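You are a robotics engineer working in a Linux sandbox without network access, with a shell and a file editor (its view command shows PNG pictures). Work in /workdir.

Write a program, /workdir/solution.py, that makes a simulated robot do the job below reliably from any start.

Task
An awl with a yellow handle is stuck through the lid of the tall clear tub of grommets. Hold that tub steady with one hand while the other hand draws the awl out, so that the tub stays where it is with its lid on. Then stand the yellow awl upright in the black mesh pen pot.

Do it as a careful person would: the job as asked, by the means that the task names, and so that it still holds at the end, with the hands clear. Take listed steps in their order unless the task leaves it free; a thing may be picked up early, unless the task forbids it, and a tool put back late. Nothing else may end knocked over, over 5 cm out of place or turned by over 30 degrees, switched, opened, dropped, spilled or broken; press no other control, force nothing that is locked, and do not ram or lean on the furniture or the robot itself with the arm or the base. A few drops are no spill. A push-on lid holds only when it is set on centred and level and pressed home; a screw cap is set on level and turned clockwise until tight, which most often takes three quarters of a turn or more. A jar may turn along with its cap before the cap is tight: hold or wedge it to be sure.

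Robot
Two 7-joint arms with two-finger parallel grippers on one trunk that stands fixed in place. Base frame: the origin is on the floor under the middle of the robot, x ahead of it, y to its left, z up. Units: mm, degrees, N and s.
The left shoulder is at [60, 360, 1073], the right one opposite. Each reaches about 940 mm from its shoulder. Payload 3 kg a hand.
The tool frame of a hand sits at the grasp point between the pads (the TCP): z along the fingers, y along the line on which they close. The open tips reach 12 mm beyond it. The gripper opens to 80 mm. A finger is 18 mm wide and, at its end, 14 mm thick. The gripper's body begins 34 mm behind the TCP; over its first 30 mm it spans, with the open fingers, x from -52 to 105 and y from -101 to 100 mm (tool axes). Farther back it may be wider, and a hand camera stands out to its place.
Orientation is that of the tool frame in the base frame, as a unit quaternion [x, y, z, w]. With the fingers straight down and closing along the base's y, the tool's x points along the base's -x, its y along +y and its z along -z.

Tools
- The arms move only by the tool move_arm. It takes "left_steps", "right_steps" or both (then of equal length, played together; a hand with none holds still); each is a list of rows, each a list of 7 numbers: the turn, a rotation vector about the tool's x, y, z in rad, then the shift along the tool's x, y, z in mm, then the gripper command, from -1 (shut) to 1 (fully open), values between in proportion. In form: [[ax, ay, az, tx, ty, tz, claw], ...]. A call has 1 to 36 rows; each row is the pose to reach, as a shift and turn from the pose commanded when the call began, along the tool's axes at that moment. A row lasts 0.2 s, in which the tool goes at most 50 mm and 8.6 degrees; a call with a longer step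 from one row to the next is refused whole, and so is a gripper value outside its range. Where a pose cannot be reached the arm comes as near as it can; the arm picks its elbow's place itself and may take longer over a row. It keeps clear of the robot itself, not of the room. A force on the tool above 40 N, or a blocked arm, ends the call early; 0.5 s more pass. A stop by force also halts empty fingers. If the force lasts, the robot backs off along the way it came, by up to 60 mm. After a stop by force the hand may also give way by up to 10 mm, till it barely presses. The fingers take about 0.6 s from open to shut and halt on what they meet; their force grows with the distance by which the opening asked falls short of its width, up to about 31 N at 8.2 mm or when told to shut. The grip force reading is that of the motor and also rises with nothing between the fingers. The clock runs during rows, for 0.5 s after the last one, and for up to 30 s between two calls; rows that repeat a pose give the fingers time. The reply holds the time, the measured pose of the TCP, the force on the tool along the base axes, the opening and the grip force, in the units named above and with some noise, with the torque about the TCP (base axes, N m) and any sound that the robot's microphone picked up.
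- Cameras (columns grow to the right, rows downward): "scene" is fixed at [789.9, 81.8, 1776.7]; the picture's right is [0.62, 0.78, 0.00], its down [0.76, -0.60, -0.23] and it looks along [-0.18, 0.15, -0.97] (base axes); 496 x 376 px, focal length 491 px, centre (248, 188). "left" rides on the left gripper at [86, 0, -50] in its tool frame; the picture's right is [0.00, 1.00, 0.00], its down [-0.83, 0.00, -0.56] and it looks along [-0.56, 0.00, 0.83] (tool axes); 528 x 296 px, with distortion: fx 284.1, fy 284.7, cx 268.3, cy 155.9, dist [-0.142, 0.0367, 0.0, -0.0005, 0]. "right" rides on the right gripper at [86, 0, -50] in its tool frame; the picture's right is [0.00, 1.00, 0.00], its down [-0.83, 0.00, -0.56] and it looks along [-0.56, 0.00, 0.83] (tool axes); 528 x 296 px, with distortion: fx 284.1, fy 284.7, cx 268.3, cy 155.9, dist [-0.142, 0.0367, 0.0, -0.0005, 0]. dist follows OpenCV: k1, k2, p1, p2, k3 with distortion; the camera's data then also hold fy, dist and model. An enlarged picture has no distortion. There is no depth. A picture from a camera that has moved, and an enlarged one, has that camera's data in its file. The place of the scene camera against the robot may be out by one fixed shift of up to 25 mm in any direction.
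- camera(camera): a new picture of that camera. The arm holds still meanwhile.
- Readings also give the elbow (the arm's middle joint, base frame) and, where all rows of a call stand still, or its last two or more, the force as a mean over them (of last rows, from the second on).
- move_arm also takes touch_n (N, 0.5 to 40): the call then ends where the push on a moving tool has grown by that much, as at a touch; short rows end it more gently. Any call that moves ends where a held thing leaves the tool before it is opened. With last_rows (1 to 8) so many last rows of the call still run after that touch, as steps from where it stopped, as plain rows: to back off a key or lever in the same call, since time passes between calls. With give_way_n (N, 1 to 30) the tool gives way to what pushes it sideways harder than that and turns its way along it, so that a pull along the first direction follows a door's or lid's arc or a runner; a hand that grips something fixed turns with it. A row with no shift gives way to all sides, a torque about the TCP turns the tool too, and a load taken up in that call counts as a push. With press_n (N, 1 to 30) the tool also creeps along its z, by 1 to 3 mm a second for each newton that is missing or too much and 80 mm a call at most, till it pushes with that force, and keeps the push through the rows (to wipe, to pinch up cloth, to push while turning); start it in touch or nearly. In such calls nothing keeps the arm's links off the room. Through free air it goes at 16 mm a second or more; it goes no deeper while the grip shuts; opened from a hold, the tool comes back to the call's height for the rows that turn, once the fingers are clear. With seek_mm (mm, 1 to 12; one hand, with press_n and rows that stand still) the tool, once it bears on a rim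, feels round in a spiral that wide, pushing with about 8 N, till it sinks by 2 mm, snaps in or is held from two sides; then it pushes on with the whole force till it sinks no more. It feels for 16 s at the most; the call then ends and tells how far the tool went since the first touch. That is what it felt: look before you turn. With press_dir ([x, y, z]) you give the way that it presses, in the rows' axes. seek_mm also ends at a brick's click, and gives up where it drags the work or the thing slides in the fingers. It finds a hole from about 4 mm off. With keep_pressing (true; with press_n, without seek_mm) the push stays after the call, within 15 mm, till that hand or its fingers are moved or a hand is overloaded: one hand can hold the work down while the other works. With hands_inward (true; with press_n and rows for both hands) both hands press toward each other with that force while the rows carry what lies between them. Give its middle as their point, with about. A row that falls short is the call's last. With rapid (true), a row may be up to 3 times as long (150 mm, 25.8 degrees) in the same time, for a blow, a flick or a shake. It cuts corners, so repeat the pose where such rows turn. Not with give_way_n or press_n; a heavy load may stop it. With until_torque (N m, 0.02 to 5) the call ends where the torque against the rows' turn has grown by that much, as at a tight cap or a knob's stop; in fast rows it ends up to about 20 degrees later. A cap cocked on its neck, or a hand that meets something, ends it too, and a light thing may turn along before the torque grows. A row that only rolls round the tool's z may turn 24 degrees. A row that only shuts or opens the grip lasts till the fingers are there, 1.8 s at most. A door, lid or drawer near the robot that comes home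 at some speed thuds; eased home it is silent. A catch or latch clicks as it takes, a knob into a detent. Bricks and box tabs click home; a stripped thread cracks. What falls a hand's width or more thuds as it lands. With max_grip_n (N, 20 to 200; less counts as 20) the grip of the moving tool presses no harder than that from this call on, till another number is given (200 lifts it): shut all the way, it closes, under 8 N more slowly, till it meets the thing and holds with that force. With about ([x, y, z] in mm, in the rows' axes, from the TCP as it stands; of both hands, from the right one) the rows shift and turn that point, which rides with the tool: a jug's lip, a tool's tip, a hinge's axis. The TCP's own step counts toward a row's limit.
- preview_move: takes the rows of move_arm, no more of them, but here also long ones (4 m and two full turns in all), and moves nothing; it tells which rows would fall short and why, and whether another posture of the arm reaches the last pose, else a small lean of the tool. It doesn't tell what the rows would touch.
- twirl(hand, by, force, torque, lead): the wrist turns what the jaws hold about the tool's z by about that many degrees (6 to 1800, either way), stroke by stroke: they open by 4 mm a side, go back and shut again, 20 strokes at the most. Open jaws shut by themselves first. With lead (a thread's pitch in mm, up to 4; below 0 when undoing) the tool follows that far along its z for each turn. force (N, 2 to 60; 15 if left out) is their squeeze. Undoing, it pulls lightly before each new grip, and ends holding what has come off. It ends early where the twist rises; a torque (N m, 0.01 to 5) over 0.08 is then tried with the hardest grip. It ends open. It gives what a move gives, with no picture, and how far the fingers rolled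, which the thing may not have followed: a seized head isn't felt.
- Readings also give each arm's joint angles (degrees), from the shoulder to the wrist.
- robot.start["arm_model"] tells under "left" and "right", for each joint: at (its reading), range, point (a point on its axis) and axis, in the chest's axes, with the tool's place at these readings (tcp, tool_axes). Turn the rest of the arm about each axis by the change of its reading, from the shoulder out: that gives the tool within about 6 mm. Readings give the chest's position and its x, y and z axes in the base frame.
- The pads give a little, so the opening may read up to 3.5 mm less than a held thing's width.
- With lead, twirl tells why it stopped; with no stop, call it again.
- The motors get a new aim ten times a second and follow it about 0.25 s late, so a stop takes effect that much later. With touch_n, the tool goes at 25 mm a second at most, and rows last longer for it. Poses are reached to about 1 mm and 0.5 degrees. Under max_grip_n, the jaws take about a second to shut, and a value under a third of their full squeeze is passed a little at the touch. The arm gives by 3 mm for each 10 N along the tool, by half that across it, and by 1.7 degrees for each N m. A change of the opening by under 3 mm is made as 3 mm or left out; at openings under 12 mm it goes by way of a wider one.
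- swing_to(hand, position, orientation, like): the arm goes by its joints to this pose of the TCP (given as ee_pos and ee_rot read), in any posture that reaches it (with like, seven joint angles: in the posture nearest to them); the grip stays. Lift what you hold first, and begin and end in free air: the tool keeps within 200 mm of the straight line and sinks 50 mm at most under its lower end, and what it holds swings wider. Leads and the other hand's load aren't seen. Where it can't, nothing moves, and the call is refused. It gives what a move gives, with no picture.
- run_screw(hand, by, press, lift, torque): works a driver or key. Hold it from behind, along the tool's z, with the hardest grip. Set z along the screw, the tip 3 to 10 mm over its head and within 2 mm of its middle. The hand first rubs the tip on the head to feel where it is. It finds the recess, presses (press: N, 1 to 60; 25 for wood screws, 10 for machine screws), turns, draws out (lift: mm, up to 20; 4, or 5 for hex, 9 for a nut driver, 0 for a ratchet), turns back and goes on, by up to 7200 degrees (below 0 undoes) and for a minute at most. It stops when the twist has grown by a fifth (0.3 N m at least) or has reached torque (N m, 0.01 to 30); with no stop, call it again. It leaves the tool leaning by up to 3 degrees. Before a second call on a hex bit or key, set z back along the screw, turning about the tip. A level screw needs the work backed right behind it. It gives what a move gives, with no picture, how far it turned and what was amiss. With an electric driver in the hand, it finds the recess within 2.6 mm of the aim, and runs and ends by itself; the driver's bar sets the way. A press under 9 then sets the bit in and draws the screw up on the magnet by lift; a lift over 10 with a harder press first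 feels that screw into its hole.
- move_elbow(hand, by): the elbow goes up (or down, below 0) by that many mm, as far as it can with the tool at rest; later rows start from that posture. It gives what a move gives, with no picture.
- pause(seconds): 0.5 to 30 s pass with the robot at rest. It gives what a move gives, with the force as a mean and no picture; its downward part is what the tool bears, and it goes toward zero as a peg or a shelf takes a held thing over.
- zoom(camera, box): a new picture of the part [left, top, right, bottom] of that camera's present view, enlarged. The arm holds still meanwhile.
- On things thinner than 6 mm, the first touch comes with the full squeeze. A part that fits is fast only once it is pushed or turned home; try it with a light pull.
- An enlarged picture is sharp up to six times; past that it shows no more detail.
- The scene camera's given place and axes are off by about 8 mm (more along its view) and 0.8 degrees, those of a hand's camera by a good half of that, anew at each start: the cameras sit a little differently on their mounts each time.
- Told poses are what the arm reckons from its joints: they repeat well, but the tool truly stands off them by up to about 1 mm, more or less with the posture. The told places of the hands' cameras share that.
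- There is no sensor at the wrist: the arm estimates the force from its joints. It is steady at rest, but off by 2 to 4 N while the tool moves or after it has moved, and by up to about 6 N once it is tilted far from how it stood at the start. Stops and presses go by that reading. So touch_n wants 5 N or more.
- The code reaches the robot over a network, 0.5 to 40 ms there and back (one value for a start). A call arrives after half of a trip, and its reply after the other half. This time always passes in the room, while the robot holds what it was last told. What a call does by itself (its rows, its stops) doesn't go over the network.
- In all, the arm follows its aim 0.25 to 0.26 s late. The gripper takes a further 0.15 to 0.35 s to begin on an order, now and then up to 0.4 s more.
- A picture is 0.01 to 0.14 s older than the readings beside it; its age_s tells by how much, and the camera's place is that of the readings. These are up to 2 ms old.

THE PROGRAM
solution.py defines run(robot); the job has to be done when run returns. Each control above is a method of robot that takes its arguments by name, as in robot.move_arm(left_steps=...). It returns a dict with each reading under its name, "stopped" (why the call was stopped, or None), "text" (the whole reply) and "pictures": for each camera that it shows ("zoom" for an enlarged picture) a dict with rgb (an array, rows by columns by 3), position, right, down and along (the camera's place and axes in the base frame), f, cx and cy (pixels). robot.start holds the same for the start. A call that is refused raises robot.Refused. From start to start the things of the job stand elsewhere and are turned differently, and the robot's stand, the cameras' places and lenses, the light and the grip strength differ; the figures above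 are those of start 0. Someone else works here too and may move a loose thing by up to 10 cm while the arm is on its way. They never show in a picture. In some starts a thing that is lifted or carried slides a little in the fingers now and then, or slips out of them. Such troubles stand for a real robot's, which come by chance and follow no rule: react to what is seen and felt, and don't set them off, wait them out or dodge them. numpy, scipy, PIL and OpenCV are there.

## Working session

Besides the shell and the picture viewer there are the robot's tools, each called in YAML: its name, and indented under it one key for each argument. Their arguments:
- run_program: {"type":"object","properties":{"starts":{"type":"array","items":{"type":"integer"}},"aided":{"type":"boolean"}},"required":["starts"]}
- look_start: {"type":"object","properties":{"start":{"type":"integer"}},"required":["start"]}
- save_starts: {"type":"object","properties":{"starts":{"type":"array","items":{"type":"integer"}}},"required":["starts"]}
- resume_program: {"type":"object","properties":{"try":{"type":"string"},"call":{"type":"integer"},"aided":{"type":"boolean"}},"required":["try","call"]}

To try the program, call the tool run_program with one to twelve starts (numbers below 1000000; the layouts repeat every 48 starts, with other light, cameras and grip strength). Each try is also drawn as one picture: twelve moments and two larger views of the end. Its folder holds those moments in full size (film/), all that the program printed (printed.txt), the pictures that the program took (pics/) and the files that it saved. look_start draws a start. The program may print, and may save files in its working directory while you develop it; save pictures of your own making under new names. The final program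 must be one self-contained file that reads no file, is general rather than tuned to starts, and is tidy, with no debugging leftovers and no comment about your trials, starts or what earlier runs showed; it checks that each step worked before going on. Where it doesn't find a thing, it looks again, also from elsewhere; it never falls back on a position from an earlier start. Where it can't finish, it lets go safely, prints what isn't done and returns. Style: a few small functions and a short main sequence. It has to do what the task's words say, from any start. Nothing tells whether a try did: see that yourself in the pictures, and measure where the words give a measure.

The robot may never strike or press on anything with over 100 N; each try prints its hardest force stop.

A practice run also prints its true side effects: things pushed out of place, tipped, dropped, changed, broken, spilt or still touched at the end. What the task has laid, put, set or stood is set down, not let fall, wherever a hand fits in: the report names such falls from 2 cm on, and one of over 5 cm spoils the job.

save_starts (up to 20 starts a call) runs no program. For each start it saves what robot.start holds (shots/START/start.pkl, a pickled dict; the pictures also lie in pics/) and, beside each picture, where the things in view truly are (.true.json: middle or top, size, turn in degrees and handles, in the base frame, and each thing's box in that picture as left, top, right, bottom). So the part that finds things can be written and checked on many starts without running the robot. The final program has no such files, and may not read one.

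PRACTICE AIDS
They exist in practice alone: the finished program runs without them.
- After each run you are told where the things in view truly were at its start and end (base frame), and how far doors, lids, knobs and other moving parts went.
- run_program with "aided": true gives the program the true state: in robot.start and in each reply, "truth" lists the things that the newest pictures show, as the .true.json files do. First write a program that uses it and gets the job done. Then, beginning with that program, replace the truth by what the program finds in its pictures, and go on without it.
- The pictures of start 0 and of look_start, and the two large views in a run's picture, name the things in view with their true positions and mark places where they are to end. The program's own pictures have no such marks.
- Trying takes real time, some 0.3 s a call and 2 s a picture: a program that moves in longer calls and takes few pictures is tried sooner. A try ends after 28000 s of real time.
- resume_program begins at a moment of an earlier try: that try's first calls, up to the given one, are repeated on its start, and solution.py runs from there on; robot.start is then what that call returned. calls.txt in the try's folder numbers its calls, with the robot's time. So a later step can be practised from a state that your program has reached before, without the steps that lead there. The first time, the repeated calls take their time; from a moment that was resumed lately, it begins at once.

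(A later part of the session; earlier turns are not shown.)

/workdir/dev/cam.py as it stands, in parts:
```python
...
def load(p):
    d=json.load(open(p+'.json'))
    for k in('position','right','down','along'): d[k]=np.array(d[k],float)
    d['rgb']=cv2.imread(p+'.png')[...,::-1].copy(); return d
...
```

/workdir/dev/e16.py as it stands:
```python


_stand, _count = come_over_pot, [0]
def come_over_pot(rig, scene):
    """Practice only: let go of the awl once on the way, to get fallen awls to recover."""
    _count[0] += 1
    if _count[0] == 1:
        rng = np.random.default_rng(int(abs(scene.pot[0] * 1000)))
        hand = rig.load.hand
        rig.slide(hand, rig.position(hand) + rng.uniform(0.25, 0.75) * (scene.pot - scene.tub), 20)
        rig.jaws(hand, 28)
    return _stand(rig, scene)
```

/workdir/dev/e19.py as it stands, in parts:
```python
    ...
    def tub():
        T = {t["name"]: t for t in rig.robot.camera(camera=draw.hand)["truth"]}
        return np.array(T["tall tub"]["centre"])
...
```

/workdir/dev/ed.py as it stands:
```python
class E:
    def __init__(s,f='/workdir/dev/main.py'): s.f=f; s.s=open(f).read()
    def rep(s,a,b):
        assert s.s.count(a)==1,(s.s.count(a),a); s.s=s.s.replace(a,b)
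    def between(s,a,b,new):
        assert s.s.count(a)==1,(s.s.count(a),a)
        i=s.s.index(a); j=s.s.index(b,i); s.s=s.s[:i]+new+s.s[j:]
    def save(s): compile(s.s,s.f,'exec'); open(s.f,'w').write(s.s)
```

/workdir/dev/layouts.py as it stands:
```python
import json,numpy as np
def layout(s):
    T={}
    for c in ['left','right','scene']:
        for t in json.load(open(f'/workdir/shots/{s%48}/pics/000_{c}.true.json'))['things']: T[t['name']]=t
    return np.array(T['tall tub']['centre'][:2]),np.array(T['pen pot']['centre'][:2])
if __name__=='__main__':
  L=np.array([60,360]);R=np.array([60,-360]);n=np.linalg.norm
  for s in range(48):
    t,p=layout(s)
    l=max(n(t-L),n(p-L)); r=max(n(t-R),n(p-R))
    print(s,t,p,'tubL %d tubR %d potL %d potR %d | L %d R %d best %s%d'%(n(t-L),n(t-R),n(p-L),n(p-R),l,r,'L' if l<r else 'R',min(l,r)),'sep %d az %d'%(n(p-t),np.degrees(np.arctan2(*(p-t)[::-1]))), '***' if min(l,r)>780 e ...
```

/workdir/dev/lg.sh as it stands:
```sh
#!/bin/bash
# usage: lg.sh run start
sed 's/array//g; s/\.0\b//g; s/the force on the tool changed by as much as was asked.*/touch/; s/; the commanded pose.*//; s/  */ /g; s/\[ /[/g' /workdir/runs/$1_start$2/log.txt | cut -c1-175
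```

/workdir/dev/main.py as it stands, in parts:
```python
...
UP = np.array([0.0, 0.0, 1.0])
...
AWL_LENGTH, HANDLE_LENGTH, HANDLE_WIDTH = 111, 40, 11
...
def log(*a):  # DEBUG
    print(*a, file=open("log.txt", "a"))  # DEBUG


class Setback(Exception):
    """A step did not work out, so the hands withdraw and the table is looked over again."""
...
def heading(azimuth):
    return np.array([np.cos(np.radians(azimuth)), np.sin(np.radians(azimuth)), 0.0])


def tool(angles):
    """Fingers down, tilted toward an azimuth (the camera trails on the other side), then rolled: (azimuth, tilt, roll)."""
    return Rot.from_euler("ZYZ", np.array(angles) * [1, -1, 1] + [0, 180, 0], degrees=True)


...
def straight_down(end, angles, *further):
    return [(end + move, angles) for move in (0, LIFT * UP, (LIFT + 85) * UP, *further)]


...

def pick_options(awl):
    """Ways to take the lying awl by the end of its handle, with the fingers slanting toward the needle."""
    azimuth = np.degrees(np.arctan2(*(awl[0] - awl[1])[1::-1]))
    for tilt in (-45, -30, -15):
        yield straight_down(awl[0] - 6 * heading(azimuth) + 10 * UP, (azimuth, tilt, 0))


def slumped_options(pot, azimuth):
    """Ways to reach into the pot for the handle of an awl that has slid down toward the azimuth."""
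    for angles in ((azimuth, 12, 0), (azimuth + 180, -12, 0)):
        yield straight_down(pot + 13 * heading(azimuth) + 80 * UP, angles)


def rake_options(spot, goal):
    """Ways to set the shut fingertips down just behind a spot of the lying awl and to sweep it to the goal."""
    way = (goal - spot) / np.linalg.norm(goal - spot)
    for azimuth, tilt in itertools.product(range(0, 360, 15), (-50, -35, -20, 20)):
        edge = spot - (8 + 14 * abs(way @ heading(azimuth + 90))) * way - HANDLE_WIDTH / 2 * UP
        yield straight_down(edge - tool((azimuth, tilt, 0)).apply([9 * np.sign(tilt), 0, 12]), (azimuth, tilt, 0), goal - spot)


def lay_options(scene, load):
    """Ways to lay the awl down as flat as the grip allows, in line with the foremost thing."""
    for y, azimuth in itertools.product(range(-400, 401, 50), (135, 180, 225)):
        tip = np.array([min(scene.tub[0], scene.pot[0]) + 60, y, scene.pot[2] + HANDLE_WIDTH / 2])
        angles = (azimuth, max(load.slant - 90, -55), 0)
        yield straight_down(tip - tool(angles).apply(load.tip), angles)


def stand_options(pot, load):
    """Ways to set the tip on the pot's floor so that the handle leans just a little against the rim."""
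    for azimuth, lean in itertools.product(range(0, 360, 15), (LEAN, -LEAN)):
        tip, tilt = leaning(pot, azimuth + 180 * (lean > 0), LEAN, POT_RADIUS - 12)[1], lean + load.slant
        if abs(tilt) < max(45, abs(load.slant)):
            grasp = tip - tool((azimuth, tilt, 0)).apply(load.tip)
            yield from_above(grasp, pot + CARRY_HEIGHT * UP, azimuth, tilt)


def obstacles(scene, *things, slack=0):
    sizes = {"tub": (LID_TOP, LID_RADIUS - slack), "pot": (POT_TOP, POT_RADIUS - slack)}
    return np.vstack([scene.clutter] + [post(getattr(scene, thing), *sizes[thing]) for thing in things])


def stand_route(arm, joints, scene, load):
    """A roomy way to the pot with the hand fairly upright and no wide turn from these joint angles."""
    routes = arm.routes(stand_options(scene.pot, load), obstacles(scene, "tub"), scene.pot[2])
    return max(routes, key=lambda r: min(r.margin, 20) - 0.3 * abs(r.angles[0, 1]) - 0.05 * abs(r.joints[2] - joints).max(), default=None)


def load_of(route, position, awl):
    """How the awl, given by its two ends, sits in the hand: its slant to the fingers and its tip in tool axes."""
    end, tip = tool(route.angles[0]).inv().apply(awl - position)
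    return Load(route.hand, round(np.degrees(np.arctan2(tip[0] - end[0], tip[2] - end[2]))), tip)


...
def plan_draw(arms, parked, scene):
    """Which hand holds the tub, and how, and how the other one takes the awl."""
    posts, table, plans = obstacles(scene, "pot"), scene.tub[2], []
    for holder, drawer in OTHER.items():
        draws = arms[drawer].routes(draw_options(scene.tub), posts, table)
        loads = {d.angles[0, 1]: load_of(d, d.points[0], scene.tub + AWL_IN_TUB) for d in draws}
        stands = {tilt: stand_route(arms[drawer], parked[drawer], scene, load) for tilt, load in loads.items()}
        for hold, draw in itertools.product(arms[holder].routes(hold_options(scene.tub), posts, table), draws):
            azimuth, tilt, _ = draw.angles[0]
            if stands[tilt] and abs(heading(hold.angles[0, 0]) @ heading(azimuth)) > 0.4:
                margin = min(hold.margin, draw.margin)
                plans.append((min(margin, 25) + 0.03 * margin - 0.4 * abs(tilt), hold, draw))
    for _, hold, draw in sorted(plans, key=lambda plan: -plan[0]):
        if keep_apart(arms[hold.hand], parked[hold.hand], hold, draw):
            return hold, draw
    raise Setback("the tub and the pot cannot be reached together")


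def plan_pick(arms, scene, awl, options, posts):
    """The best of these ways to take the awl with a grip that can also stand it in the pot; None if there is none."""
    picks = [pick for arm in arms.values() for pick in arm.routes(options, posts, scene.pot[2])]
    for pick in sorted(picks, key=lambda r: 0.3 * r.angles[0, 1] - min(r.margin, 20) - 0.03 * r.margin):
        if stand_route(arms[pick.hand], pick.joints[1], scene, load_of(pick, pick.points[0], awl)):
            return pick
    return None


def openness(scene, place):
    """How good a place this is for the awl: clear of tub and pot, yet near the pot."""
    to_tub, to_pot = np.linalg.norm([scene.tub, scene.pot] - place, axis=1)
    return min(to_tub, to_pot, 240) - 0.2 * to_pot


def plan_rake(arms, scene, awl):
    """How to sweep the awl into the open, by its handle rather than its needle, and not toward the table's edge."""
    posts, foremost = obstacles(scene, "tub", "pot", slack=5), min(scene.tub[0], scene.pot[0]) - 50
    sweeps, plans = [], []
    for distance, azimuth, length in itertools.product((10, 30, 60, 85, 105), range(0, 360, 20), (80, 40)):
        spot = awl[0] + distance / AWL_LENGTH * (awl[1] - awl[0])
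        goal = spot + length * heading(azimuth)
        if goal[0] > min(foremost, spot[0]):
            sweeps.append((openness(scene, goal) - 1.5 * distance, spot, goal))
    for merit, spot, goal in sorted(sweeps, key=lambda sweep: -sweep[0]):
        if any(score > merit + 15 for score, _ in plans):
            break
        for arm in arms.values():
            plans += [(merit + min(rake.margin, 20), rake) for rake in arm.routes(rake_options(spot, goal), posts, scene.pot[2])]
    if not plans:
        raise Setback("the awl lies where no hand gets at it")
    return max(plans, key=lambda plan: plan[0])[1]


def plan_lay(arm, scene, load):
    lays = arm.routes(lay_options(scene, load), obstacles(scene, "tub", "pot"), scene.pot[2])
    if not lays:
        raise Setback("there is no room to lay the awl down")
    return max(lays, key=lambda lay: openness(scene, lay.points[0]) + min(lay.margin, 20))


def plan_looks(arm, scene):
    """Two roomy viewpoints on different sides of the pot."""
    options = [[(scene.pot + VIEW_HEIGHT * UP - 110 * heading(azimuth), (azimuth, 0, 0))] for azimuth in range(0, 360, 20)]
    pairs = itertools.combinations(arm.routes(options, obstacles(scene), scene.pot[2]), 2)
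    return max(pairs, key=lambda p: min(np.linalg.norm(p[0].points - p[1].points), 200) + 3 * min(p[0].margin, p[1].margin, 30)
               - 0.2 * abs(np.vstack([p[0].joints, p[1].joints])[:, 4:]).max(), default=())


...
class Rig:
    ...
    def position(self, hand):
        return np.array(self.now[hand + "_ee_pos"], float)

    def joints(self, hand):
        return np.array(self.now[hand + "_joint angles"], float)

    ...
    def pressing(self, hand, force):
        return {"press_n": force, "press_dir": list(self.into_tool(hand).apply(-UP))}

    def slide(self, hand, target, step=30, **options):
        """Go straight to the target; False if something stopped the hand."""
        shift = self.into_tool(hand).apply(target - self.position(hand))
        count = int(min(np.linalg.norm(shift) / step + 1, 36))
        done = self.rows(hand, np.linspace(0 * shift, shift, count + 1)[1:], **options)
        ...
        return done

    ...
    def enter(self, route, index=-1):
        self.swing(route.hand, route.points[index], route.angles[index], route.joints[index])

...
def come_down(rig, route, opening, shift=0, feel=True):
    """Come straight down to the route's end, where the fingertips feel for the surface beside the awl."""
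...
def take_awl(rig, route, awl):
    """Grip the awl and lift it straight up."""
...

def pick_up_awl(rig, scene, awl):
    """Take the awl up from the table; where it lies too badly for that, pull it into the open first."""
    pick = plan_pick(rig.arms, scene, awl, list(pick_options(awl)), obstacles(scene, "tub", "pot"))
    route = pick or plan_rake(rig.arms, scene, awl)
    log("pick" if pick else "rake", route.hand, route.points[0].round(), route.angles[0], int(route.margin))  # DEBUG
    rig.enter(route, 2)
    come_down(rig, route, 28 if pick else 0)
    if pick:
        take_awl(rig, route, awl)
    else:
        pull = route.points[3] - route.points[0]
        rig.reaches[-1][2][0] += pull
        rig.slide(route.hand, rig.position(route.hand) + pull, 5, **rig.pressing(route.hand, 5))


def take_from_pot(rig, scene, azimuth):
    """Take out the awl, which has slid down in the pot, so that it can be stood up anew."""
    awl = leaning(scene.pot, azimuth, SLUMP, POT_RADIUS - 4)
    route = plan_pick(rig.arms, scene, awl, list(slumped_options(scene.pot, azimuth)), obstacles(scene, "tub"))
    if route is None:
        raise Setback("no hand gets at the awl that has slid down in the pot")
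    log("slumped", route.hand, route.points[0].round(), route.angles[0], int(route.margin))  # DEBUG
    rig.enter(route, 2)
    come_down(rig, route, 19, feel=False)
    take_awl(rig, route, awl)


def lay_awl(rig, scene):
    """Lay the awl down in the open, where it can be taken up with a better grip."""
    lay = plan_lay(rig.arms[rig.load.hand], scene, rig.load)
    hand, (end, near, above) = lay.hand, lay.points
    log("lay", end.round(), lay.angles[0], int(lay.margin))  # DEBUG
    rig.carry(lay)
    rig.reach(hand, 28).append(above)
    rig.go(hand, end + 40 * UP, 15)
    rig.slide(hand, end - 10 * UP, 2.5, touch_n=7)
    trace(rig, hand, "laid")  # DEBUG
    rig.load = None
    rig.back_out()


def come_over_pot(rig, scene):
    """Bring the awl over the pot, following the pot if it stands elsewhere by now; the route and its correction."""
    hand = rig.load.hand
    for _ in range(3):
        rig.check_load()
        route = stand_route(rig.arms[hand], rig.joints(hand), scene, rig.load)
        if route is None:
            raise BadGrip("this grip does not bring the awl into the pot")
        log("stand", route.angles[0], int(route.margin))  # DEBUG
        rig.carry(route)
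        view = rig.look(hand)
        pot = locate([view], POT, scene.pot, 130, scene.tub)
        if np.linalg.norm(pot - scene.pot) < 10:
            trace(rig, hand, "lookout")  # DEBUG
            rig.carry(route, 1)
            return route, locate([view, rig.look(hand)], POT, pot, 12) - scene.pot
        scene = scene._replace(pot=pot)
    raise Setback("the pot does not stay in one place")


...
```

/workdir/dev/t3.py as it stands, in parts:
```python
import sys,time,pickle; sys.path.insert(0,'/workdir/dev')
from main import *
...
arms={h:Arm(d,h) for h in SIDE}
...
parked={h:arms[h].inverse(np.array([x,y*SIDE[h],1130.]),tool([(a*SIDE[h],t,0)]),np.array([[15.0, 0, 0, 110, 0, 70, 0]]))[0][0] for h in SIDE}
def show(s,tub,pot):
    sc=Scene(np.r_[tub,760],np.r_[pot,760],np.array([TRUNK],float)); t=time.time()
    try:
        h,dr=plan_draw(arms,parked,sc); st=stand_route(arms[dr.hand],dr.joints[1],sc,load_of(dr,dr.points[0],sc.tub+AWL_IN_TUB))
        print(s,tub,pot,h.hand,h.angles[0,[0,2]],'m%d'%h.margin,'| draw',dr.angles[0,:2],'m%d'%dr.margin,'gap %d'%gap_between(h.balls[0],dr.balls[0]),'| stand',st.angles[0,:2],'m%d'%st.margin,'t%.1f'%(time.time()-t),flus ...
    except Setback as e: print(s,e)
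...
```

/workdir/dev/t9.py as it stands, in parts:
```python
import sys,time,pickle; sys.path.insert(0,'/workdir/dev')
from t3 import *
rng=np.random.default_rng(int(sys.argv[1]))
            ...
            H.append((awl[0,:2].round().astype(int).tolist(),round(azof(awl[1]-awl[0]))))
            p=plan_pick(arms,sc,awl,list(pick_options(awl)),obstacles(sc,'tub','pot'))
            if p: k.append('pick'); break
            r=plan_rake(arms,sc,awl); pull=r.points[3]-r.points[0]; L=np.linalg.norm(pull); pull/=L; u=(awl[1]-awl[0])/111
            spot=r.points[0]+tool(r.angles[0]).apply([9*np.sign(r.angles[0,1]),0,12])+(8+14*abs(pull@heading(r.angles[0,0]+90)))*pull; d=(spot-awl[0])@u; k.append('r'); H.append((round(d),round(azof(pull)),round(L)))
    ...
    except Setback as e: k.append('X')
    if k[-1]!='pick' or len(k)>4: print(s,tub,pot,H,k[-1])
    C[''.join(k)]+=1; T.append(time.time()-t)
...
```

```bash
cd /workdir; cat > /tmp/p.py <<'EOF'
import sys; sys.path.insert(0,'/workdir/dev')
from ed import E
e=E()
e.between('def pick_options(','def slumped_options(','''def pick_options(awl, distance=6, turns=(0,), tilts=(-45, -30, -15)):
    """Ways to take the lying awl so far from the end of its handle; by default the fingers slant toward the needle."""
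    azimuth = np.degrees(np.arctan2(*(awl[0] - awl[1])[1::-1]))
    return [straight_down(awl[0] - distance * heading(azimuth) + 10 * UP, (azimuth + turn, tilt, 0))
            for turn, tilt in itertools.product(turns, tilts)]


''')
e.between('def slumped_options(','def rake_options(','''def slumped_options(pot, azimuth):
    """Ways to reach into the pot for the handle of an awl that has slid down toward the azimuth."""
    return [straight_down(pot + 13 * heading(azimuth) + 80 * UP, angles) for angles in ((azimuth, 12, 0), (azimuth + 180, -12, 0))]


''')
e.between('def lay_options(','def stand_options(','''def lay_options(scene, load):
    """Ways to lay the awl down as flat as the grip allows, handle toward the robot, in line with the foremost thing."""
    turn, tilt = (180, load.slant + 90) if load.slant < -60 else (0, max(load.slant - 90, -55))
    for y, azimuth in itertools.product(range(-400, 401, 50), (135, 180, 225)):
        tip = np.array([min(scene.tub[0], scene.pot[0]) + 60, y, scene.pot[2] + HANDLE_WIDTH / 2])
        yield straight_down(tip - tool((azimuth + turn, tilt, 0)).apply(load.tip), (azimuth + turn, tilt, 0))


''')
e.between('def stand_route(','def load_of(','''def openness(scene, place):
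    """How good a place this is for the awl: clear of tub and pot, yet near the pot."""
    to_tub, to_pot = np.linalg.norm([scene.tub, scene.pot] - place, axis=1)
    return min(to_tub, to_pot, 240) - 0.2 * to_pot


def stand_route(arms, joints, scene, load):
    """A roomy way to the pot with the hand fairly upright and no wide turn from these joint angles."""
    routes = arms[load.hand].routes(stand_options(scene.pot, load), obstacles(scene, "tub"), scene.pot[2])
    return max(routes, key=lambda r: min(r.margin, 20) - 0.3 * abs(r.angles[0, 1]) - 0.05 * abs(r.joints[2] - joints).max(), default=None)


def lay_route(arms, joints, scene, load):
    """A way to lay the awl down in the open, if possible where it can be taken up with a good grip."""
    posts = obstacles(scene, "tub", "pot")
    lays = arms[load.hand].routes(lay_options(scene, load), posts, scene.pot[2])
    lays.sort(key=lambda r: 0.05 * abs(r.joints[2] - joints).max() - min(r.margin, 20) - openness(scene, r.points[0]))
    for lay in lays:
        tip = lay.points[0] + tool(lay.angles[0]).apply(load.tip)
        awl = tip + np.outer([AWL_LENGTH, 0], heading(lay.angles[0, 0] + 180 * (load.slant < -60)))
        if plan_pick(arms, scene, awl, pick_options(awl), posts, stand_route):
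            return lay
    return next(iter(lays), None)


''')
e.rep("stand_route(arms[drawer], parked[drawer], scene, load)","stand_route(arms, parked[drawer], scene, load)")
e.between('def plan_pick(','def plan_rake(','''def plan_pick(arms, scene, awl, options, posts, onward):
    """The best of these ways to take the awl with a grip that has an onward route; None if there is none."""
    picks = [pick for arm in arms.values() for pick in arm.routes(options, posts, scene.pot[2])]
    for pick in sorted(picks, key=lambda r: 0.3 * r.angles[0, 1] - min(r.margin, 20) - 0.03 * r.margin):
        if onward(arms, pick.joints[1], scene, load_of(pick, pick.points[0], awl)):
            return pick
    return None


''')
e.between('def plan_lay(','def plan_looks(','')
e.between('def pick_up_awl(','def take_from_pot(','''def rake_awl(rig, route):
    """Sweep the awl along the table with the fingertips."""
    sweep = route.points[3] - route.points[0]
    rig.enter(route, 2)
    come_down(rig, route, 0)
    rig.reaches[-1][2][0] += sweep
    rig.slide(route.hand, rig.position(route.hand) + sweep, 5, **rig.pressing(route.hand, 5))


def pick_up_awl(rig, scene, awl):
    """Take the awl up from the table; where it lies too badly for a good grip, bring it into the open instead."""
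    posts, any_grip = obstacles(scene, "tub", "pot"), pick_options(awl, 22, (0, 180), (-45, -30, -15, 0, 15))
    good = plan_pick(rig.arms, scene, awl, pick_options(awl), posts, stand_route)
    route = good or plan_pick(rig.arms, scene, awl, any_grip, posts, lay_route)
    if route is None:
        route = plan_rake(rig.arms, scene, awl)  # DEBUG
        log("rake", route.hand, route.points[0].round(), route.angles[0], int(route.margin), (route.points[3] - route.points[0]).round())  # DEBUG
        rake_awl(rig, plan_rake(rig.arms, scene, awl))
        return
    log("pick" if good else "move", route.hand, route.points[0].round(), route.angles[0], int(route.margin))  # DEBUG
    rig.enter(route, 2)
    come_down(rig, route, 28)
    take_awl(rig, route, awl)
    if not good:
        lay_awl(rig, scene)


''')
e.rep('''        route = plan_rake(rig.arms, scene, awl)  # DEBUG
        log("rake", route.hand, route.points[0].round(), route.angles[0], int(route.margin), (route.points[3] - route.points[0]).round())  # DEBUG
''','')
e.rep('''    sweep = route.points[3] - route.points[0]
''','''    sweep = route.points[3] - route.points[0]
    log("rake", route.hand, route.points[0].round(), route.angles[0], int(route.margin), sweep.round())  # DEBUG
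''')
e.rep('list(slumped_options(scene.pot, azimuth)), obstacles(scene, "tub"))','slumped_options(scene.pot, azimuth), obstacles(scene, "tub"), stand_route)')
e.rep('''    lay = plan_lay(rig.arms[rig.load.hand], scene, rig.load)
    hand, (end, near, above) = lay.hand, lay.points
''','''    hand = rig.load.hand
    lay = lay_route(rig.arms, rig.joints(hand), scene, rig.load)
    if lay is None:
        raise Setback("there is no room to lay the awl down")
    end, _, above = lay.points
''')
e.rep("stand_route(rig.arms[hand], rig.joints(hand), scene, rig.load)","stand_route(rig.arms, rig.joints(hand), scene, rig.load)")
e.save()
s=open('/workdir/dev/t3.py').read().replace("stand_route(arms[dr.hand],","stand_route(arms,"); open('/workdir/dev/t3.py','w').write(s)
s=open('/workdir/dev/t9.py').read()
s=s.replace("""list(pick_options(awl)),obstacles(sc,'tub','pot'))
            if p: k.append('pick'); break
""","""pick_options(awl),obstacles(sc,'tub','pot'),stand_route)
            if p: k.append('pick'); break
            p=plan_pick(arms,sc,awl,pick_options(awl, 22, (0, 180), (-45, -30, -15, 0, 15)),obstacles(sc,'tub','pot'),lay_route)
            if p:
                k.append('m'); load=load_of(p,p.points[0],awl); lay=lay_route(arms,p.joints[1],sc,load); H.append((p.hand[0],load.slant))
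                tip = lay.points[0] + tool(lay.angles[0]).apply(load.tip)
                awl = tip + np.outer([AWL_LENGTH, 0], heading(lay.angles[0, 0] + 180 * (load.slant < -60)+rng.normal(0,5)))+np.r_[rng.normal(0,8,2),0]; continue
""").replace("H,k[-1])","H,''.join(k),flush=True)")
open('/workdir/dev/t9.py','w').write(s)
EOF
python3 /tmp/p.py; cd /tmp; (timeout 560 python3 /workdir/dev/t9.py 1 70 > /tmp/o1.txt 2>&1 &) ; timeout 560 python3 /workdir/dev/t9.py 2 70 > /tmp/o2.txt 2>&1; sleep 10; cut -c1-300 /tmp/o1.txt /tmp/o2.txt
```

```text
34 [650. -40.] [568. 152.] [([768, 4], 152), (10, 60, 80), ([800, 73], -143), ('l', -105), ([519, 400], 4), ('l', -135), ([505, 402], -2), ('l', -135), ([523, 406], -2), ('l', -135), ([509, 423], -8), ('l', -135)] rmmmmm
7 [ 667. -200.] [777.  66.] [([897, -43], -165), (30, -80, 80), ([909, -110], -165), (10, -80, 40), ([913, -144], 160), (10, -80, 40), ([915, -175], 134), (10, 80, 40), ([921, -147], 162), (10, -80, 40), ([924, -179], 135), (10, 100, 40)] rrrrrr
Counter({'pick': 26, 'mpick': 17, 'rpick': 14, 'rrmpick': 4, 'rmpick': 4, 'rrpick': 2, 'rmmmmm': 1, 'rmmpick': 1, 'rrrrrr': 1}) 2.421949178831918 48.37512969970703
22 [650.  -8.] [741. 163.] [([749, 53], -115), (30, 60, 40), ([763, 78], -115), (60, 60, 40), ([774, 103], -112), (85, 40, 40), ([776, 124], -100), (105, 40, 40), ([772, 141], -88), (60, 0, 40), ([768, 131], -56), (85, -20, 40)] rrrrrr
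0 [650.  28.] [829. 380.] [([895, 287], 161), (10, -100, 80), ([875, 214], 100), (10, -60, 80), ([911, 156], 116), (10, -140, 40), ([888, 140], 89), (10, 0, 40), ([922, 142], 123), (10, -160, 40), ([894, 133], 93), (10, 20, 40)] rrrrrr
22 [650.  -8.] [741. 163.] [([867, 21], -162), (30, -60, 40), ([881, -3], -162), (30, -20, 40), ([903, -11], -162), (30, -40, 40), ([922, -27], -162), (60, -20, 40), ([934, -15], -141), (60, 80, 40), ([951, -13], -168), (85, -60, 40)] rrrrrr
13 [700.  27.] [831. 226.] [([809, 96], -12)] X
11 [ 596. -200.] [715. -58.] [([670, -50], -98)] X
Counter({'pick': 28, 'mpick': 19, 'rpick': 12, 'rmpick': 4, 'rrrrrr': 3, 'X': 2, 'rrpick': 1, 'mmpick': 1}) 6.533418808664594 294.98369455337524
```

```bash
cd /workdir; cat > /tmp/p.py <<'EOF'
import sys; sys.path.insert(0,'/workdir/dev')
from ed import E
e=E()
e.between('def lay_route(','def load_of(','''def lay_routes(arms, joints, scene, load):
    """Ways to lay the awl down in the open, the best first."""
    routes = arms[load.hand].routes(lay_options(scene, load), obstacles(scene, "tub", "pot"), scene.pot[2])
    return sorted(routes, key=lambda r: 0.05 * abs(r.joints[2] - joints).max() - min(r.margin, 20) - openness(scene, r.points[0]))


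def regrip_route(arms, joints, scene, load):
    """A way to lay the awl down where it can be taken up with a good grip."""
    for lay in lay_routes(arms, joints, scene, load):
        tip = lay.points[0] + tool(lay.angles[0]).apply(load.tip)
        awl = tip + np.outer([AWL_LENGTH, 0], heading(lay.angles[0, 0] + 180 * (load.slant < -60)))
        if plan_pick(arms, scene, awl, pick_options(awl), obstacles(scene, "tub", "pot"), stand_route):
            return lay
    return None


''')
e.rep("any_grip, posts, lay_route)","any_grip, posts, regrip_route)")
e.rep('''    lay = lay_route(rig.arms, rig.joints(hand), scene, rig.load)
''','''    state = rig.arms, rig.joints(hand), scene, rig.load
    lay = regrip_route(*state) or next(iter(lay_routes(*state)), None)
''')
e.save()
s=open('/workdir/dev/t9.py').read().replace("lay_route","regrip_route"); open('/workdir/dev/t9.py','w').write(s)
EOF
python3 /tmp/p.py; sed -i 's/\^fallen\\|^pick\\|^rake/^fallen\\|^pick\\|^move\\|^rake/; s/\\(pick\\|rake/\\(pick\\|move\\|rake/' dev/rec.sh; cat dev/rec.sh | head -3 | cut -c1-300; cat dev/main.py dev/e16.py > solution.py; cd /tmp; timeout 400 python3 /workdir/dev/t9.py 1 40 | cut -c1-300
```

```text
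#!/bin/bash
# usage: rec.sh run  -> one line of recovery events per start
for d in /workdir/runs/$1_start*; do s=${d##*start}; echo -n "$s: "; /workdir/dev/lg.sh $1 $s | grep "^fallen\|^pick\|^move\|^rake\|^slumped\|^lay\|^SETBACK\|stood\|left the tool" | grep -v "^SETBACK.*left the tool" | sed 's/^fallen.*\] \([0-9]*\) \([0-9.]*\) [0-9.]* middle \[\([-0-9]*\)\. \([-0-9]*
34 [650. -40.] [568. 152.] [([768, 4], 152), (10, 60, 80), ([800, 73], -143), ('l', -105), ([519, 400], 4), ('l', -135), ([505, 402], -2), ('l', -135), ([523, 406], -2), ('l', -135), ([509, 423], -8), ('l', -135)] rmmmmm
Counter({'pick': 13, 'mpick': 9, 'rpick': 9, 'rrmpick': 3, 'rmpick': 3, 'rrpick': 2, 'rmmmmm': 1}) 1.4550526976585387 20.686787843704224
```

run_program:
  starts: [52,54,61,63,66,70]
  aided: true

```text
start 52: the program ran to its end; ended at 2041 s after 862 calls; force stops 2, the hardest at 40 N; side effects: none; picture: runs/039_start52/film.png
truly, at the start (base frame, mm): tall tub middle [600.0, 31.0, 812.0], turned -90.0 degrees; grommet awl middle [599.0, 31.0, 819.0], turned -70.0 degrees; pen pot middle [577.0, 228.0, 809.0], turned 32.0 degrees; tall tub lid middle [600.0, 31.0, 863.0], turned -90.0 degrees
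truly, at the end (base frame, mm): tall tub middle [601.0, 32.0, 812.0], turned -93.0 degrees; grommet awl middle [654.0, 279.0, 765.0], turned -89.0 degrees; pen pot middle [528.0, 217.0, 809.0], turned 38.0 degrees
truly, parts that move: tool case lid turns from 0 (shut) to 105 (open) degrees: -0 at the start, -0 to -0 on the way, -0 at the end
Looking again, because the awl is not in the fingers.
Looking again, because the awl is not in the fingers.
Looking again, because the awl is not in the fingers.
Not done: the awl is not seen to stand in the pen pot.

start 54: the program ran to its end; ended at 387 s after 190 calls; force stops 0; side effects: tub tall tipped; tub tall was pushed out of place; picture: runs/039_start54/film.png
truly, at the start (base frame, mm): tall tub middle [650.0, -263.0, 812.0], turned -90.0 degrees; grommet awl middle [649.0, -263.0, 819.0], turned -70.0 degrees; pen pot middle [486.0, -176.0, 809.0], turned -108.0 degrees; tall tub lid middle [650.0, -263.0, 863.0], turned -90.0 degrees
truly, at the end (base frame, mm): tall tub middle [626.0, -240.0, 823.0], turned -100.0 degrees; grommet awl middle [480.0, -156.0, 818.0], turned -134.0 degrees; pen pot middle [486.0, -176.0, 809.0], turned -108.0 degrees
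Looking again, because the awl is not in the fingers.
Done: the awl stands in the pen pot.

start 61: the program ran to its end; ended at 719 s after 363 calls; force stops 1, the hardest at 40 N; side effects: none; picture: runs/039_start61/film.png
truly, at the start (base frame, mm): tall tub middle [700.0, 27.0, 812.0], turned -90.0 degrees; grommet awl middle [699.0, 27.0, 819.0], turned -70.0 degrees; pen pot middle [831.0, 226.0, 809.0], turned -14.0 degrees; tall tub lid middle [700.0, 27.0, 863.0], turned -90.0 degrees
truly, at the end (base frame, mm): tall tub middle [701.0, 28.0, 812.0], turned -92.0 degrees; grommet awl middle [852.0, 234.0, 818.0], turned 90.0 degrees; pen pot middle [832.0, 226.0, 809.0], turned -15.0 degrees
Looking again, because the awl is not in the fingers.
Looking again, because the awl is not in the fingers.
Looking again, because the left hand did not get through.
Done: the awl stands in the pen pot.

start 63: the program ran to its end; ended at 1083 s after 652 calls; force stops 0; side effects: none; picture: runs/039_start63/film.png
truly, at the start (base frame, mm): tall tub middle [544.0, -200.0, 812.0], turned -90.0 degrees; grommet awl middle [543.0, -200.0, 819.0], turned -70.0 degrees; pen pot middle [575.0, -55.0, 809.0], turned -4.0 degrees; tall tub lid middle [544.0, -200.0, 863.0], turned -90.0 degrees
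truly, at the end (base frame, mm): tall tub middle [543.0, -195.0, 812.0], turned -88.0 degrees; grommet awl middle [555.0, -121.0, 811.0], turned -63.0 degrees; pen pot middle [575.0, -55.0, 809.0], turned -4.0 degrees
truly, parts that move: tool case lid turns from 0 (shut) to 105 (open) degrees: -0 at the start, -0 to -0 on the way, -0 at the end
Looking again, because the awl is not in the fingers.
Looking again, because the awl is not to be seen.
Looking again, because the awl is not to be seen.
Looking again, because the awl is not to be seen.
Looking again, because the awl is not to be seen.
Looking again, because the awl is not to be seen.
Looking again, because the awl is not to be seen.
Looking again, because the awl is not to be seen.
Looking again, because the awl is not to be seen.
Looking again, because the awl is not to be seen.
Looking again, because the awl is not to be seen.
Looking again, because the awl is not to be seen.
Looking again, because the awl is not to be seen.
Looking again, because the awl is not to be seen.
Looking again, because the awl is not to be seen.
Looking again, because the awl is not to be seen.
Looking again, because the awl is not to be seen.
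Looking again, because the awl is not to be seen.
Looking again, because the awl is not to be seen.
Looking again, because the awl is not to be seen.
Looking again, because the awl is not to be seen.
Looking again, because the awl is not to be seen.
Looking again, because the awl is not to be seen.
Looking again, because the awl is not to be seen.
Not done: the awl is not seen to stand in the pen pot.

start 66: the program ran to its end; ended at 1697 s after 651 calls; force stops 0; side effects: awl yellow was dropped, not set down; picture: runs/039_start66/film.png
truly, at the start (base frame, mm): tall tub middle [650.0, 10.0, 812.0], turned -90.0 degrees; grommet awl middle [649.0, 10.0, 819.0], turned -70.0 degrees; pen pot middle [673.0, 199.0, 809.0], turned -21.0 degrees; tall tub lid middle [650.0, 10.0, 863.0], turned -90.0 degrees
truly, at the end (base frame, mm): tall tub middle [651.0, 11.0, 812.0], turned -92.0 degrees; grommet awl middle [670.0, 110.0, 765.0], turned 156.0 degrees; pen pot middle [673.0, 199.0, 809.0], turned -21.0 degrees
truly, parts that move: tool case lid turns from 0 (shut) to 105 (open) degrees: -0 at the start, -0 to -0 on the way, -0 at the end
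Looking again, because the awl is not in the fingers.
Looking again, because the awl lies where no hand gets at it.
Looking again, because the awl lies where no hand gets at it.
Looking again, because the awl lies where no hand gets at it.
Looking again, because the awl lies where no hand gets at it.
Looking again, because the awl lies where no hand gets at it.
Looking again, because the awl lies where no hand gets at it.
Looking again, because the awl lies where no hand gets at it.
Looking again, because the awl lies where no hand gets at it.
Looking again, because the awl lies where no hand gets at it.
Looking again, because the awl lies where no hand gets at it.
Looking again, because the awl lies where no hand gets at it.
Looking again, because the awl lies where no hand gets at it.
Looking again, because the awl lies where no hand gets at it.
Looking again, because the awl lies where no hand gets at it.
Looking again, because the awl lies where no hand gets at it.
Looking again, because the awl lies where no hand gets at it.
Looking again, because the awl lies where no hand gets at it.
Looking again, because the awl lies where no hand gets at it.
Looking again, because the awl lies where no hand gets at it.
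Looking again, because the awl lies where no hand gets at it.
Looking again, because the awl lies where no hand gets at it.
Looking again, because the awl lies where no hand gets at it.
Looking again, because the awl lies where no hand gets at it.
Not done: the awl is not seen to stand in the pen pot.

start 70: the program ran to its end; ended at 1719 s after 654 calls; force stops 0; side effects: none; picture: runs/039_start70/film.png
truly, at the start (base frame, mm): tall tub middle [650.0, -8.0, 812.0], turned -90.0 degrees; grommet awl middle [649.0, -8.0, 819.0], turned -70.0 degrees; pen pot middle [741.0, 163.0, 809.0], turned -158.0 degrees; tall tub lid middle [650.0, -8.0, 863.0], turned -90.0 degrees
truly, at the end (base frame, mm): tall tub middle [653.0, -3.0, 812.0], turned -97.0 degrees; grommet awl middle [698.0, 27.0, 765.0], turned 124.0 degrees; pen pot middle [741.0, 163.0, 809.0], turned -158.0 degrees
Looking again, because the awl is not in the fingers.
Looking again, because the awl lies where no hand gets at it.
Looking again, because the awl lies where no hand gets at it.
Looking again, because the awl lies where no hand gets at it.
Looking again, because the awl lies where no hand gets at it.
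Looking again, because the awl lies where no hand gets at it.
Looking again, because the awl lies where no hand gets at it.
Looking again, because the awl lies where no hand gets at it.
Looking again, because the awl lies where no hand gets at it.
Looking again, because the awl lies where no hand gets at it.
Looking again, because the awl lies where no hand gets at it.
Looking again, because the awl lies where no hand gets at it.
Looking again, because the awl lies where no hand gets at it.
Looking again, because the awl lies where no hand gets at it.
Looking again, because the awl lies where no hand gets at it.
Looking again, because the awl lies where no hand gets at it.
Looking again, because the awl lies where no hand gets at it.
Looking again, because the awl lies where no hand gets at it.
Looking again, because the awl lies where no hand gets at it.
Looking again, because the awl lies where no hand gets at it.
Looking again, because the awl lies where no hand gets at it.
Looking again, because the awl lies where no hand gets at it.
Looking again, because the awl lies where no hand gets at it.
Looking again, because the awl lies where no hand gets at it.
Not done: the awl is not seen to stand in the pen pot.
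```

```bash
cd /workdir; dev/rec.sh 039 900; dev/lg.sh 039 54 | grep -v "^find\|^carry" | head -50
```

```text
52: !the awl is not in the fingers No @561,64/48 rake-r(180,-50) @557,97/46 rake-l(180,-50) @565,105/44 rake-l(180,-50) @560,141/50 rake-r(180,-50) @564,167/38 rake-r(180,-50) @581,124/30 rake-l(300,20) !the awl is not in the fingers No @581,138/32 rake-l(30,-50) @583,140/30 rake-l(30,-50) @585,141/32 rake-l(30,-50) @584,142/32 rake-l(30,-50) @585,143/32 rake-l(30,-50) @585,143/32 rake-l(30,-50) @588,145/32 rake-l(30,-50) @587,145/32 rake-l(30,-50) @588,146/32 rake-l(30,-50) @590,147/32 rake-l(30,-50) @591,149/32 rake-l(30,-50) @591,149/32 rake-l(30,-50) @593,150/32 rake-l(30,-50) @595,152/32 rake-l(30,-50) @641,128/74 rake-l(45,-50) @656,137/74 rake-l(60,-50) @668,153/74 move-l(74,-45) lay [524. 462. 775.] [315. -45. 0.] 66 

54: !the awl is not in the fingers No @648,-209/224 rake-l(75,-50) @647,-208/226 move-r(46,-45) lay [484. 63. 775.] [135. -45. 0.] 21 @509,40/316 pick-r(136,-30) stood13 

61: !the awl is not in the fingers No @687,85/2 rake-r(150,-50) @696,136/330 pick-l(150,-45) @770,231/240 rake-l(150,-50) @783,247/242 rake-l(120,-50) @754,275/230 rake-l(90,-50) @738,297/224 rake-l(75,-50) @691,371/210 pick-l(30,-30) LOST @681,382/212 pick-l(32,-30) stood13 

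63: !the awl is not in the fingers No @579,-180/102 !the awl is not to be seen None @1008,-724/304 !the awl is not to be seen None @581,-173/102 !the awl is not to be seen None @578,-176/100 !the awl is not to be seen None @1011,-726/310 !the awl is not to be seen None @581,-173/102 !the awl is not to be seen None @576,-174/100 !the awl is not to be seen None @1008,-724/304 !the awl is not to be seen None @555,-154/82 !the awl is not to be seen None @579,-179/102 !the awl is not to be seen None @1011,-727/310 !the awl is not to be seen None @580,-171/102 !the awl is not to be seen None @579,-181/102 !the awl is not to be seen None @1008,-724/304 !the awl is not to be seen None @582,-174/104 !the awl is not to be seen None @578,-178/102 !the awl is not to be seen None @1008,-725/304 !the awl is not to be seen None @582,-173/104 !the awl is not to be seen None @578,-176/100 !the awl is not to 

66: !the awl is not in the fingers No @670,112/64 !the awl lies where no hand gets  @670,112/66 !the awl lies where no hand gets  @670,112/66 !the awl lies where no hand gets  @670,112/64 !the awl lies where no hand gets  @669,110/66 !the awl lies where no hand gets  @670,111/64 !the awl lies where no hand gets  @670,112/64 !the awl lies where no hand gets  @670,112/66 !the awl lies where no hand gets  @670,111/64 !the awl lies where no hand gets  @670,112/64 !the awl lies where no hand gets  @670,112/66 !the awl lies where no hand gets  @670,112/66 !the awl lies where no hand gets  @670,112/64 !the awl lies where no hand gets  @670,112/66 !the awl lies where no hand gets  @671,113/64 !the awl lies where no hand gets  @670,111/64 !the awl lies where no hand gets  @670,112/66 !the awl lies where no hand gets  @670,112/66 !the awl lies where no hand gets  @670,111/64 !the awl lies where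 no han

70: !the awl is not in the fingers No @701,24/112 !the awl lies where no hand gets  @701,23/112 !the awl lies where no hand gets  @700,26/112 !the awl lies where no hand gets  @701,24/112 !the awl lies where no hand gets  @701,23/112 !the awl lies where no hand gets  @701,24/112 !the awl lies where no hand gets  @701,23/112 !the awl lies where no hand gets  @701,24/112 !the awl lies where no hand gets  @700,25/112 !the awl lies where no hand gets  @701,24/112 !the awl lies where no hand gets  @701,23/112 !the awl lies where no hand gets  @701,24/112 !the awl lies where no hand gets  @701,24/112 !the awl lies where no hand gets  @701,23/112 !the awl lies where no hand gets  @701,24/112 !the awl lies where no hand gets  @701,24/112 !the awl lies where no hand gets  @700,25/112 !the awl lies where no hand gets  @701,24/112 !the awl lies where no hand gets  @701,25/114 !the awl lies where no han

plan left [-95. 72. -45.] 64 [75. 0. 0.] 67
trace before hold t 74.5 gap 80 F [0.4, -0.6, 0.6] (([-43. , -1.1, 241.8]), [649, -263, 819], 2) [([650, -263, 812], -90), ([650, -263, 863], -90)]
slide left [-0.5 0.4 6.8] [-1.3, 0.3, 3.4] 50.2 stopped in row 10 (left hand): touch
hold [0.5 -0.8 -1. ] [-2.5, 1.2, 16.1] 46.5 8
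trace held t 85.9 gap 80 F [0, -0.8, 1] (([-43.4, -3.4, 242. ]), [651, -263, 819], 2) [([651, -264, 812], -91), ([651, -264, 863], -92)]
slide right [0.4 -0.1 8.8] [0.3, -1.4, 2.2] 27.9 stopped in row 17 (right hand): touch
take [1.8 -0.6 -1. ] 0 [-0. 0.3 114. ]
trace pinched t 100.3 gap 9.9 F [0.3, -1.7, 1] (([1.1, -0.5, 58.7]), [651, -263, 820], 2) [([651, -265, 812], -92), ([651, -265, 863], -93)]
trace lifted t 104 gap 9.9 F [0.6, -0.1, -2] (([1.9, -0.4, 58.9]), [651, -264, 944], 2) [([651, -265, 812], -92), ([651, -265, 863], -93)]
slide left [-1.3 0.3 -8.2] [-1.9, 0.3, 0] 49.6 None
trace let go t 118 gap 9.9 F [-1.1, 0.4, 0.2] (([2.1, -0.2, 59.5]), [651, -264, 943], 2) [([651, -265, 812], -91), ([651, -265, 863], -92)]
SETBACK 121 the awl is not in the fingers None
in pot True 220 0.11 0.02
fallen [688.38679601 -170.10683259 766.2267575 ] 224 0.43 0.29 middle [648. -209. 766.]
rake left [684. -187. 775.] [75. -50. 0.] 20 [-14. 79. 0.]
slide left [-0.2 -0. 20. ] [-1.2, 1.3, 4.5] 0 stopped in row 9 (left hand): touch
slide left [0.4 -0.3 -10.5] [-2.2, -2.7, 2.8] 0 None
in pot True 216 0.11 0.02
fallen [685.89316741 -167.61320399 766.2267575 ] 226 0.43 0.3 middle [647. -208. 766.]
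move right [671. -183. 776.] [46. -45. 0.] 6
slide right [0.2 0. 8.9] [1.3, -2, 2.3] 27.6 stopped in row 18 (right hand): touch
take [0.1 0.1 -1.1] 45 [56.8 -0. 69.3]
trace pinched t 250.2 gap 11.2 F [2.1, -2.3, 1.6] (([17.8, -0.2, 30.6]), [647, -208, 766], 90) [([651, -265, 812], -91), ([651, -265, 863], -92)]
trace lifted t 254 gap 11.2 F [1.6, -1.2, 0.7] (([17.9, 0.6, 31.2]), [646, -208, 891], 90) [([626, -240, 823], -100), ([649, -263, 861], -100)]
lay [484. 63. 775.] [135. -45. 0.] 21
slide right [-0. -0.1 10. ] [-0.5, -1.3, 1.9] 11.2 stopped in row 19 (right hand): touch
trace laid t 271.1 gap 11.2 F [-0.5, -1.3, 1.9] (([17. , -0. , 31.1]), [508, 39, 765], 89) [([626, -240, 823], -100), ([649, -263, 861], -100)]
in pot True 220 0.12 0.02
fallen [468.61320399 78.89316741 766.2267575 ] 316 0.46 0.33 middle [509. 40. 766.]
pick right [473. 75. 776.] [136. -30. 0.] 33
slide right [-0. 0.1 9. ] [0.8, -0.5, 1.2] 28.2 stopped in row 17 (right hand): touch
take [-0. 0.1 -1.1] 60 [86.6 0. 60.2]
trace pinched t 337.6 gap 10.8 F [0.3, -0.4, 1.5] (([38.4, 1.4, 33.8]), [508, 39, 765], 90) [([626, -240, 823], -100), ([649, -263, 861], -100)]
trace lifted t 341.3 gap 10.8 F [-2.1, -1.3, -0.2] (([38.5, 0.4, 33.9]), [509, 39, 890], 90) [([626, -240, 823], -100), ([649, -263, 861], -100)]
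stand [105. 49. 0.] 26
trace lookout t 350 gap 10.8 F [-0.2, 2.4, -0.1] (([39.5, 0.9, 33.7]), [524, -317, 962], 43) [([626, -240, 823], -100), ([649, -263, 861], -100)]
trace entry t 354.4 gap 10.8 F [1.7, -1.1, -0.4] (([39.3, 0.9, 33.9]), [480, -155, 944], 11) [([626, -240, 823], -100), ([649, -263, 861], -100)]
slide right [0.4 -0. 7.5] [1.1, 0.2, 3.4] 10.8 stopped in row 13 (right hand): touch
down [0.4 -0. -0.5]
trace down t 363.2 gap 10.8 F [1.1, 0.2, 3.4] (([38.8, 0.7, 33.2]), [481, -158, 819], 11) [([626, -240, 823], -100), ([649, -263, 861], -100)]
trace stood t 370.9 gap 20.1 F [0.4, 1, -1.4] (([132.5, 1.9, 118.4]), [480, -156, 818], 13) [([626, -240, 823], -100), ([649, -263, 861], -100)]
in pot True 108 0.57 0.24
```

View /workdir/runs/039_start54/film.png

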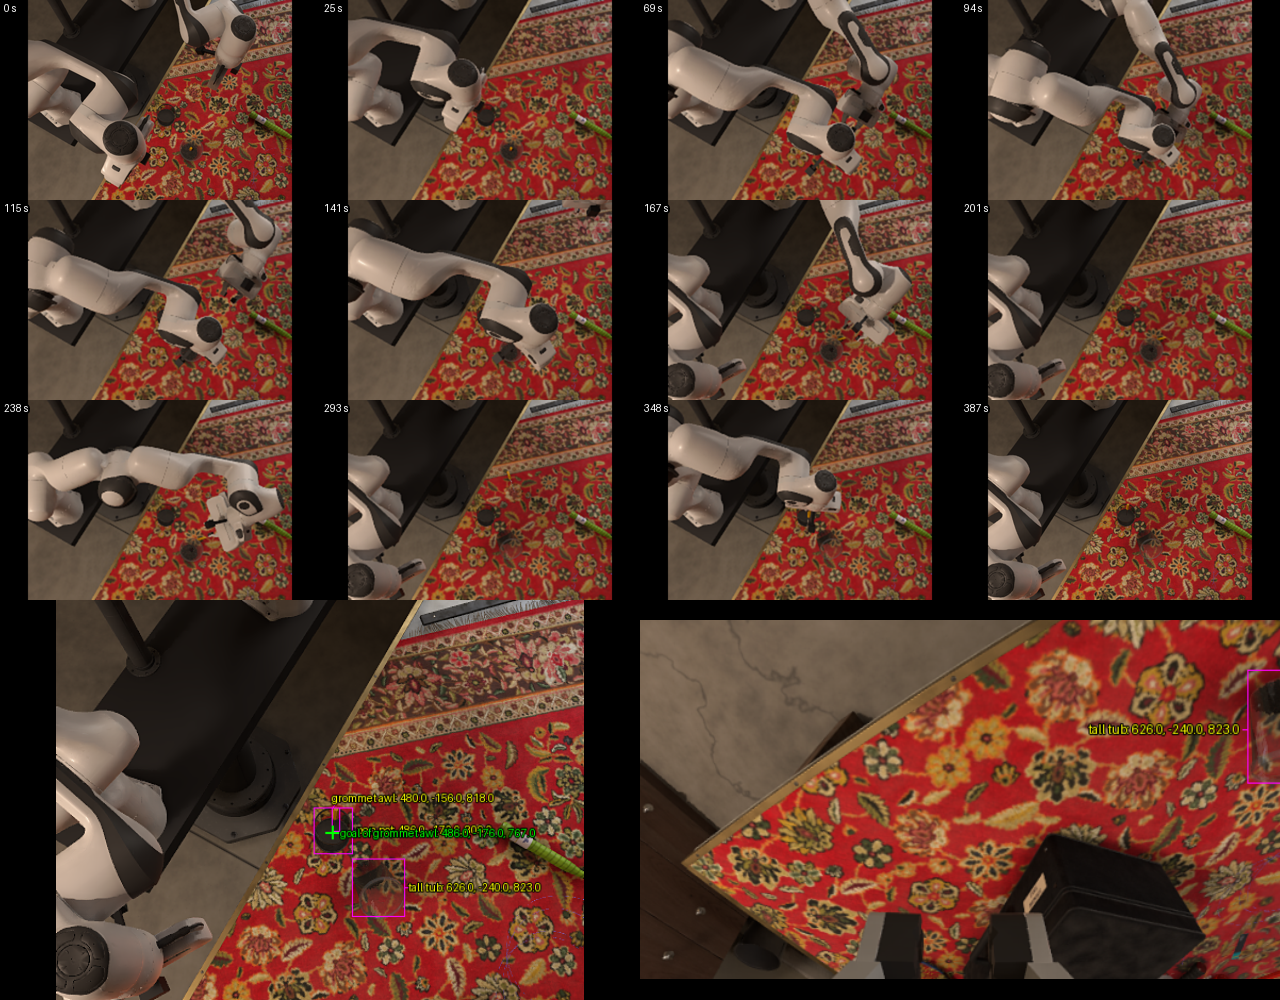

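```bash
cd /workdir; dev/lg.sh 039 52 | grep "^fallen\|^rake\|^slide\|^move\|^find pen pot 620\|SETBACK" | sed 's/stopped in row.*//; s/\(\.[0-9]\)[0-9]*/\1/g' | sed -n '3,48p' | cut -c1-110; ls runs/039_start63/pics | tail -22 | head -12
```

```text
slide left [-0.2 0.3 8.5] [1.3, -1.5, 0.5] 27.8 
slide right [-0.7 0.2 -4.9] [-1.8, -2.8, 4.1] 50.2 None
SETBACK 122.2 the awl is not in the fingers None
find pen pot 620 [575. 227. 761.1] 0.5
fallen [523.6 23.1 766.5] 48 0.5 0.3 middle [561. 64. 767.]
rake right [523. 9. 776.] [180. -50. 0.] 7 [14. 79. 0.]
slide right [0.2 0.2 13.3] [-1.5, 0.1, 3.5] 0 
slide right [-7.3 -41.6 4.8] [-0.7, -0.3, 1.5] 0.3 
find pen pot 620 [575. 227. 761.1] 0.5
fallen [518.1 56.6 766.5] 46 0.4 0.2 middle [557. 97. 767.]
rake left [518. 42. 776.] [180. -50. 0.] 19 [14. 79. 0.]
slide left [0. -0.4 19. ] [-0.5, -0.1, -0.5] 0 
slide left [0.5 0.8 -8.5] [-0.2, -0.3, -0.5] 0 None
find pen pot 620 [575. 227. 761.1] 0.5
fallen [524.6 66.1 766.5] 44 0.4 0.2 middle [565. 105. 767.]
rake left [525. 52. 776.] [180. -50. 0.] 13 [7. 39. 0.]
slide left [-0.1 -0.4 15.6] [-1.5, 0.5, 1.1] 0 
slide left [-1. -2.4 1.3] [-3.5, -7.2, 8.4] 0 None
slide left [1.1 3.6 -3.1] [0.2, 0.6, -0.3] 0 None
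find pen pot 620 [575. 227. 761.1] 0.5
fallen [524.1 98.6 766.5] 50 0.4 0.2 middle [560. 141. 767.]
rake right [523. 85. 776.] [180. -50. 0.] 18 [7. 39. 0.]
slide right [0.6 -0.7 15.7] [-0.3, -1.2, 2] 0 
slide right [-0.8 0.1 2.9] [-1.8, -2.7, 5.3] 0 None
find pen pot 620 [575. 227. 761.1] 0.5
fallen [520.2 132.6 766.5] 38 0.4 0.2 middle [564. 167. 767.]
rake right [521. 160. 776.] [180. -50. 0.] 15 [7. -39. 0.]
slide right [-0.7 0.9 9.1] [-1.7, -0.4, 2.3] 0 
find pen pot 620 [575. 227. 761.1] 0.5
fallen [532.6 96. 766.5] 30 0.4 0.2 middle [581. 124. 767.]
rake left [527. 83. 775.] [300. 20. 0.] 6 [31. 26. 0.]
slide left [1.3 -0.7 14.8] [0.1, -1.1, 1.2] 0 
slide left [-4.1 -1.3 -5.5] [-0.3, -1.6, 1.3] 10 
SETBACK 531.1 the awl is not in the fingers None
find pen pot 620 [527. 217. 761.1] 0.4
fallen [534.0 108.4 766.5] 32 0.4 0.2 middle [581. 138. 767.]
rake left [599. 152. 776.] [30. -50. 0.] 7 [75. 27. 0.]
slide left [0.1 -0.5 13.3] [0.9, -1.1, 1.6] 0 
slide left [-1.6 -1.5 -4.3] [-4, -3.7, 7.7] 0 None
slide left [0.8 1. -2. ] [1.5, -2.9, 0] 0 None
find pen pot 620 [527. 217. 761.1] 0.4
fallen [534.6 112. 766.5] 30 0.4 0.2 middle [583. 140. 767.]
rake left [601. 153. 776.] [30. -50. 0.] 9 [75. 27. 0.]
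slide left [0.4 -1. 13.5] [-0.1, -2.5, 1.8] 0 
slide left [-1.9 0. -4.6] [-3.1, -2.5, 4.8] 0 None
find pen pot 620 [527. 217. 761.1] 0.4
672_right.json
672_right.png
679_right.json
679_right.png
681_right.json
681_right.png
685_left.json
685_left.png
687_right.json
687_right.png
689_left.json
689_left.png
```

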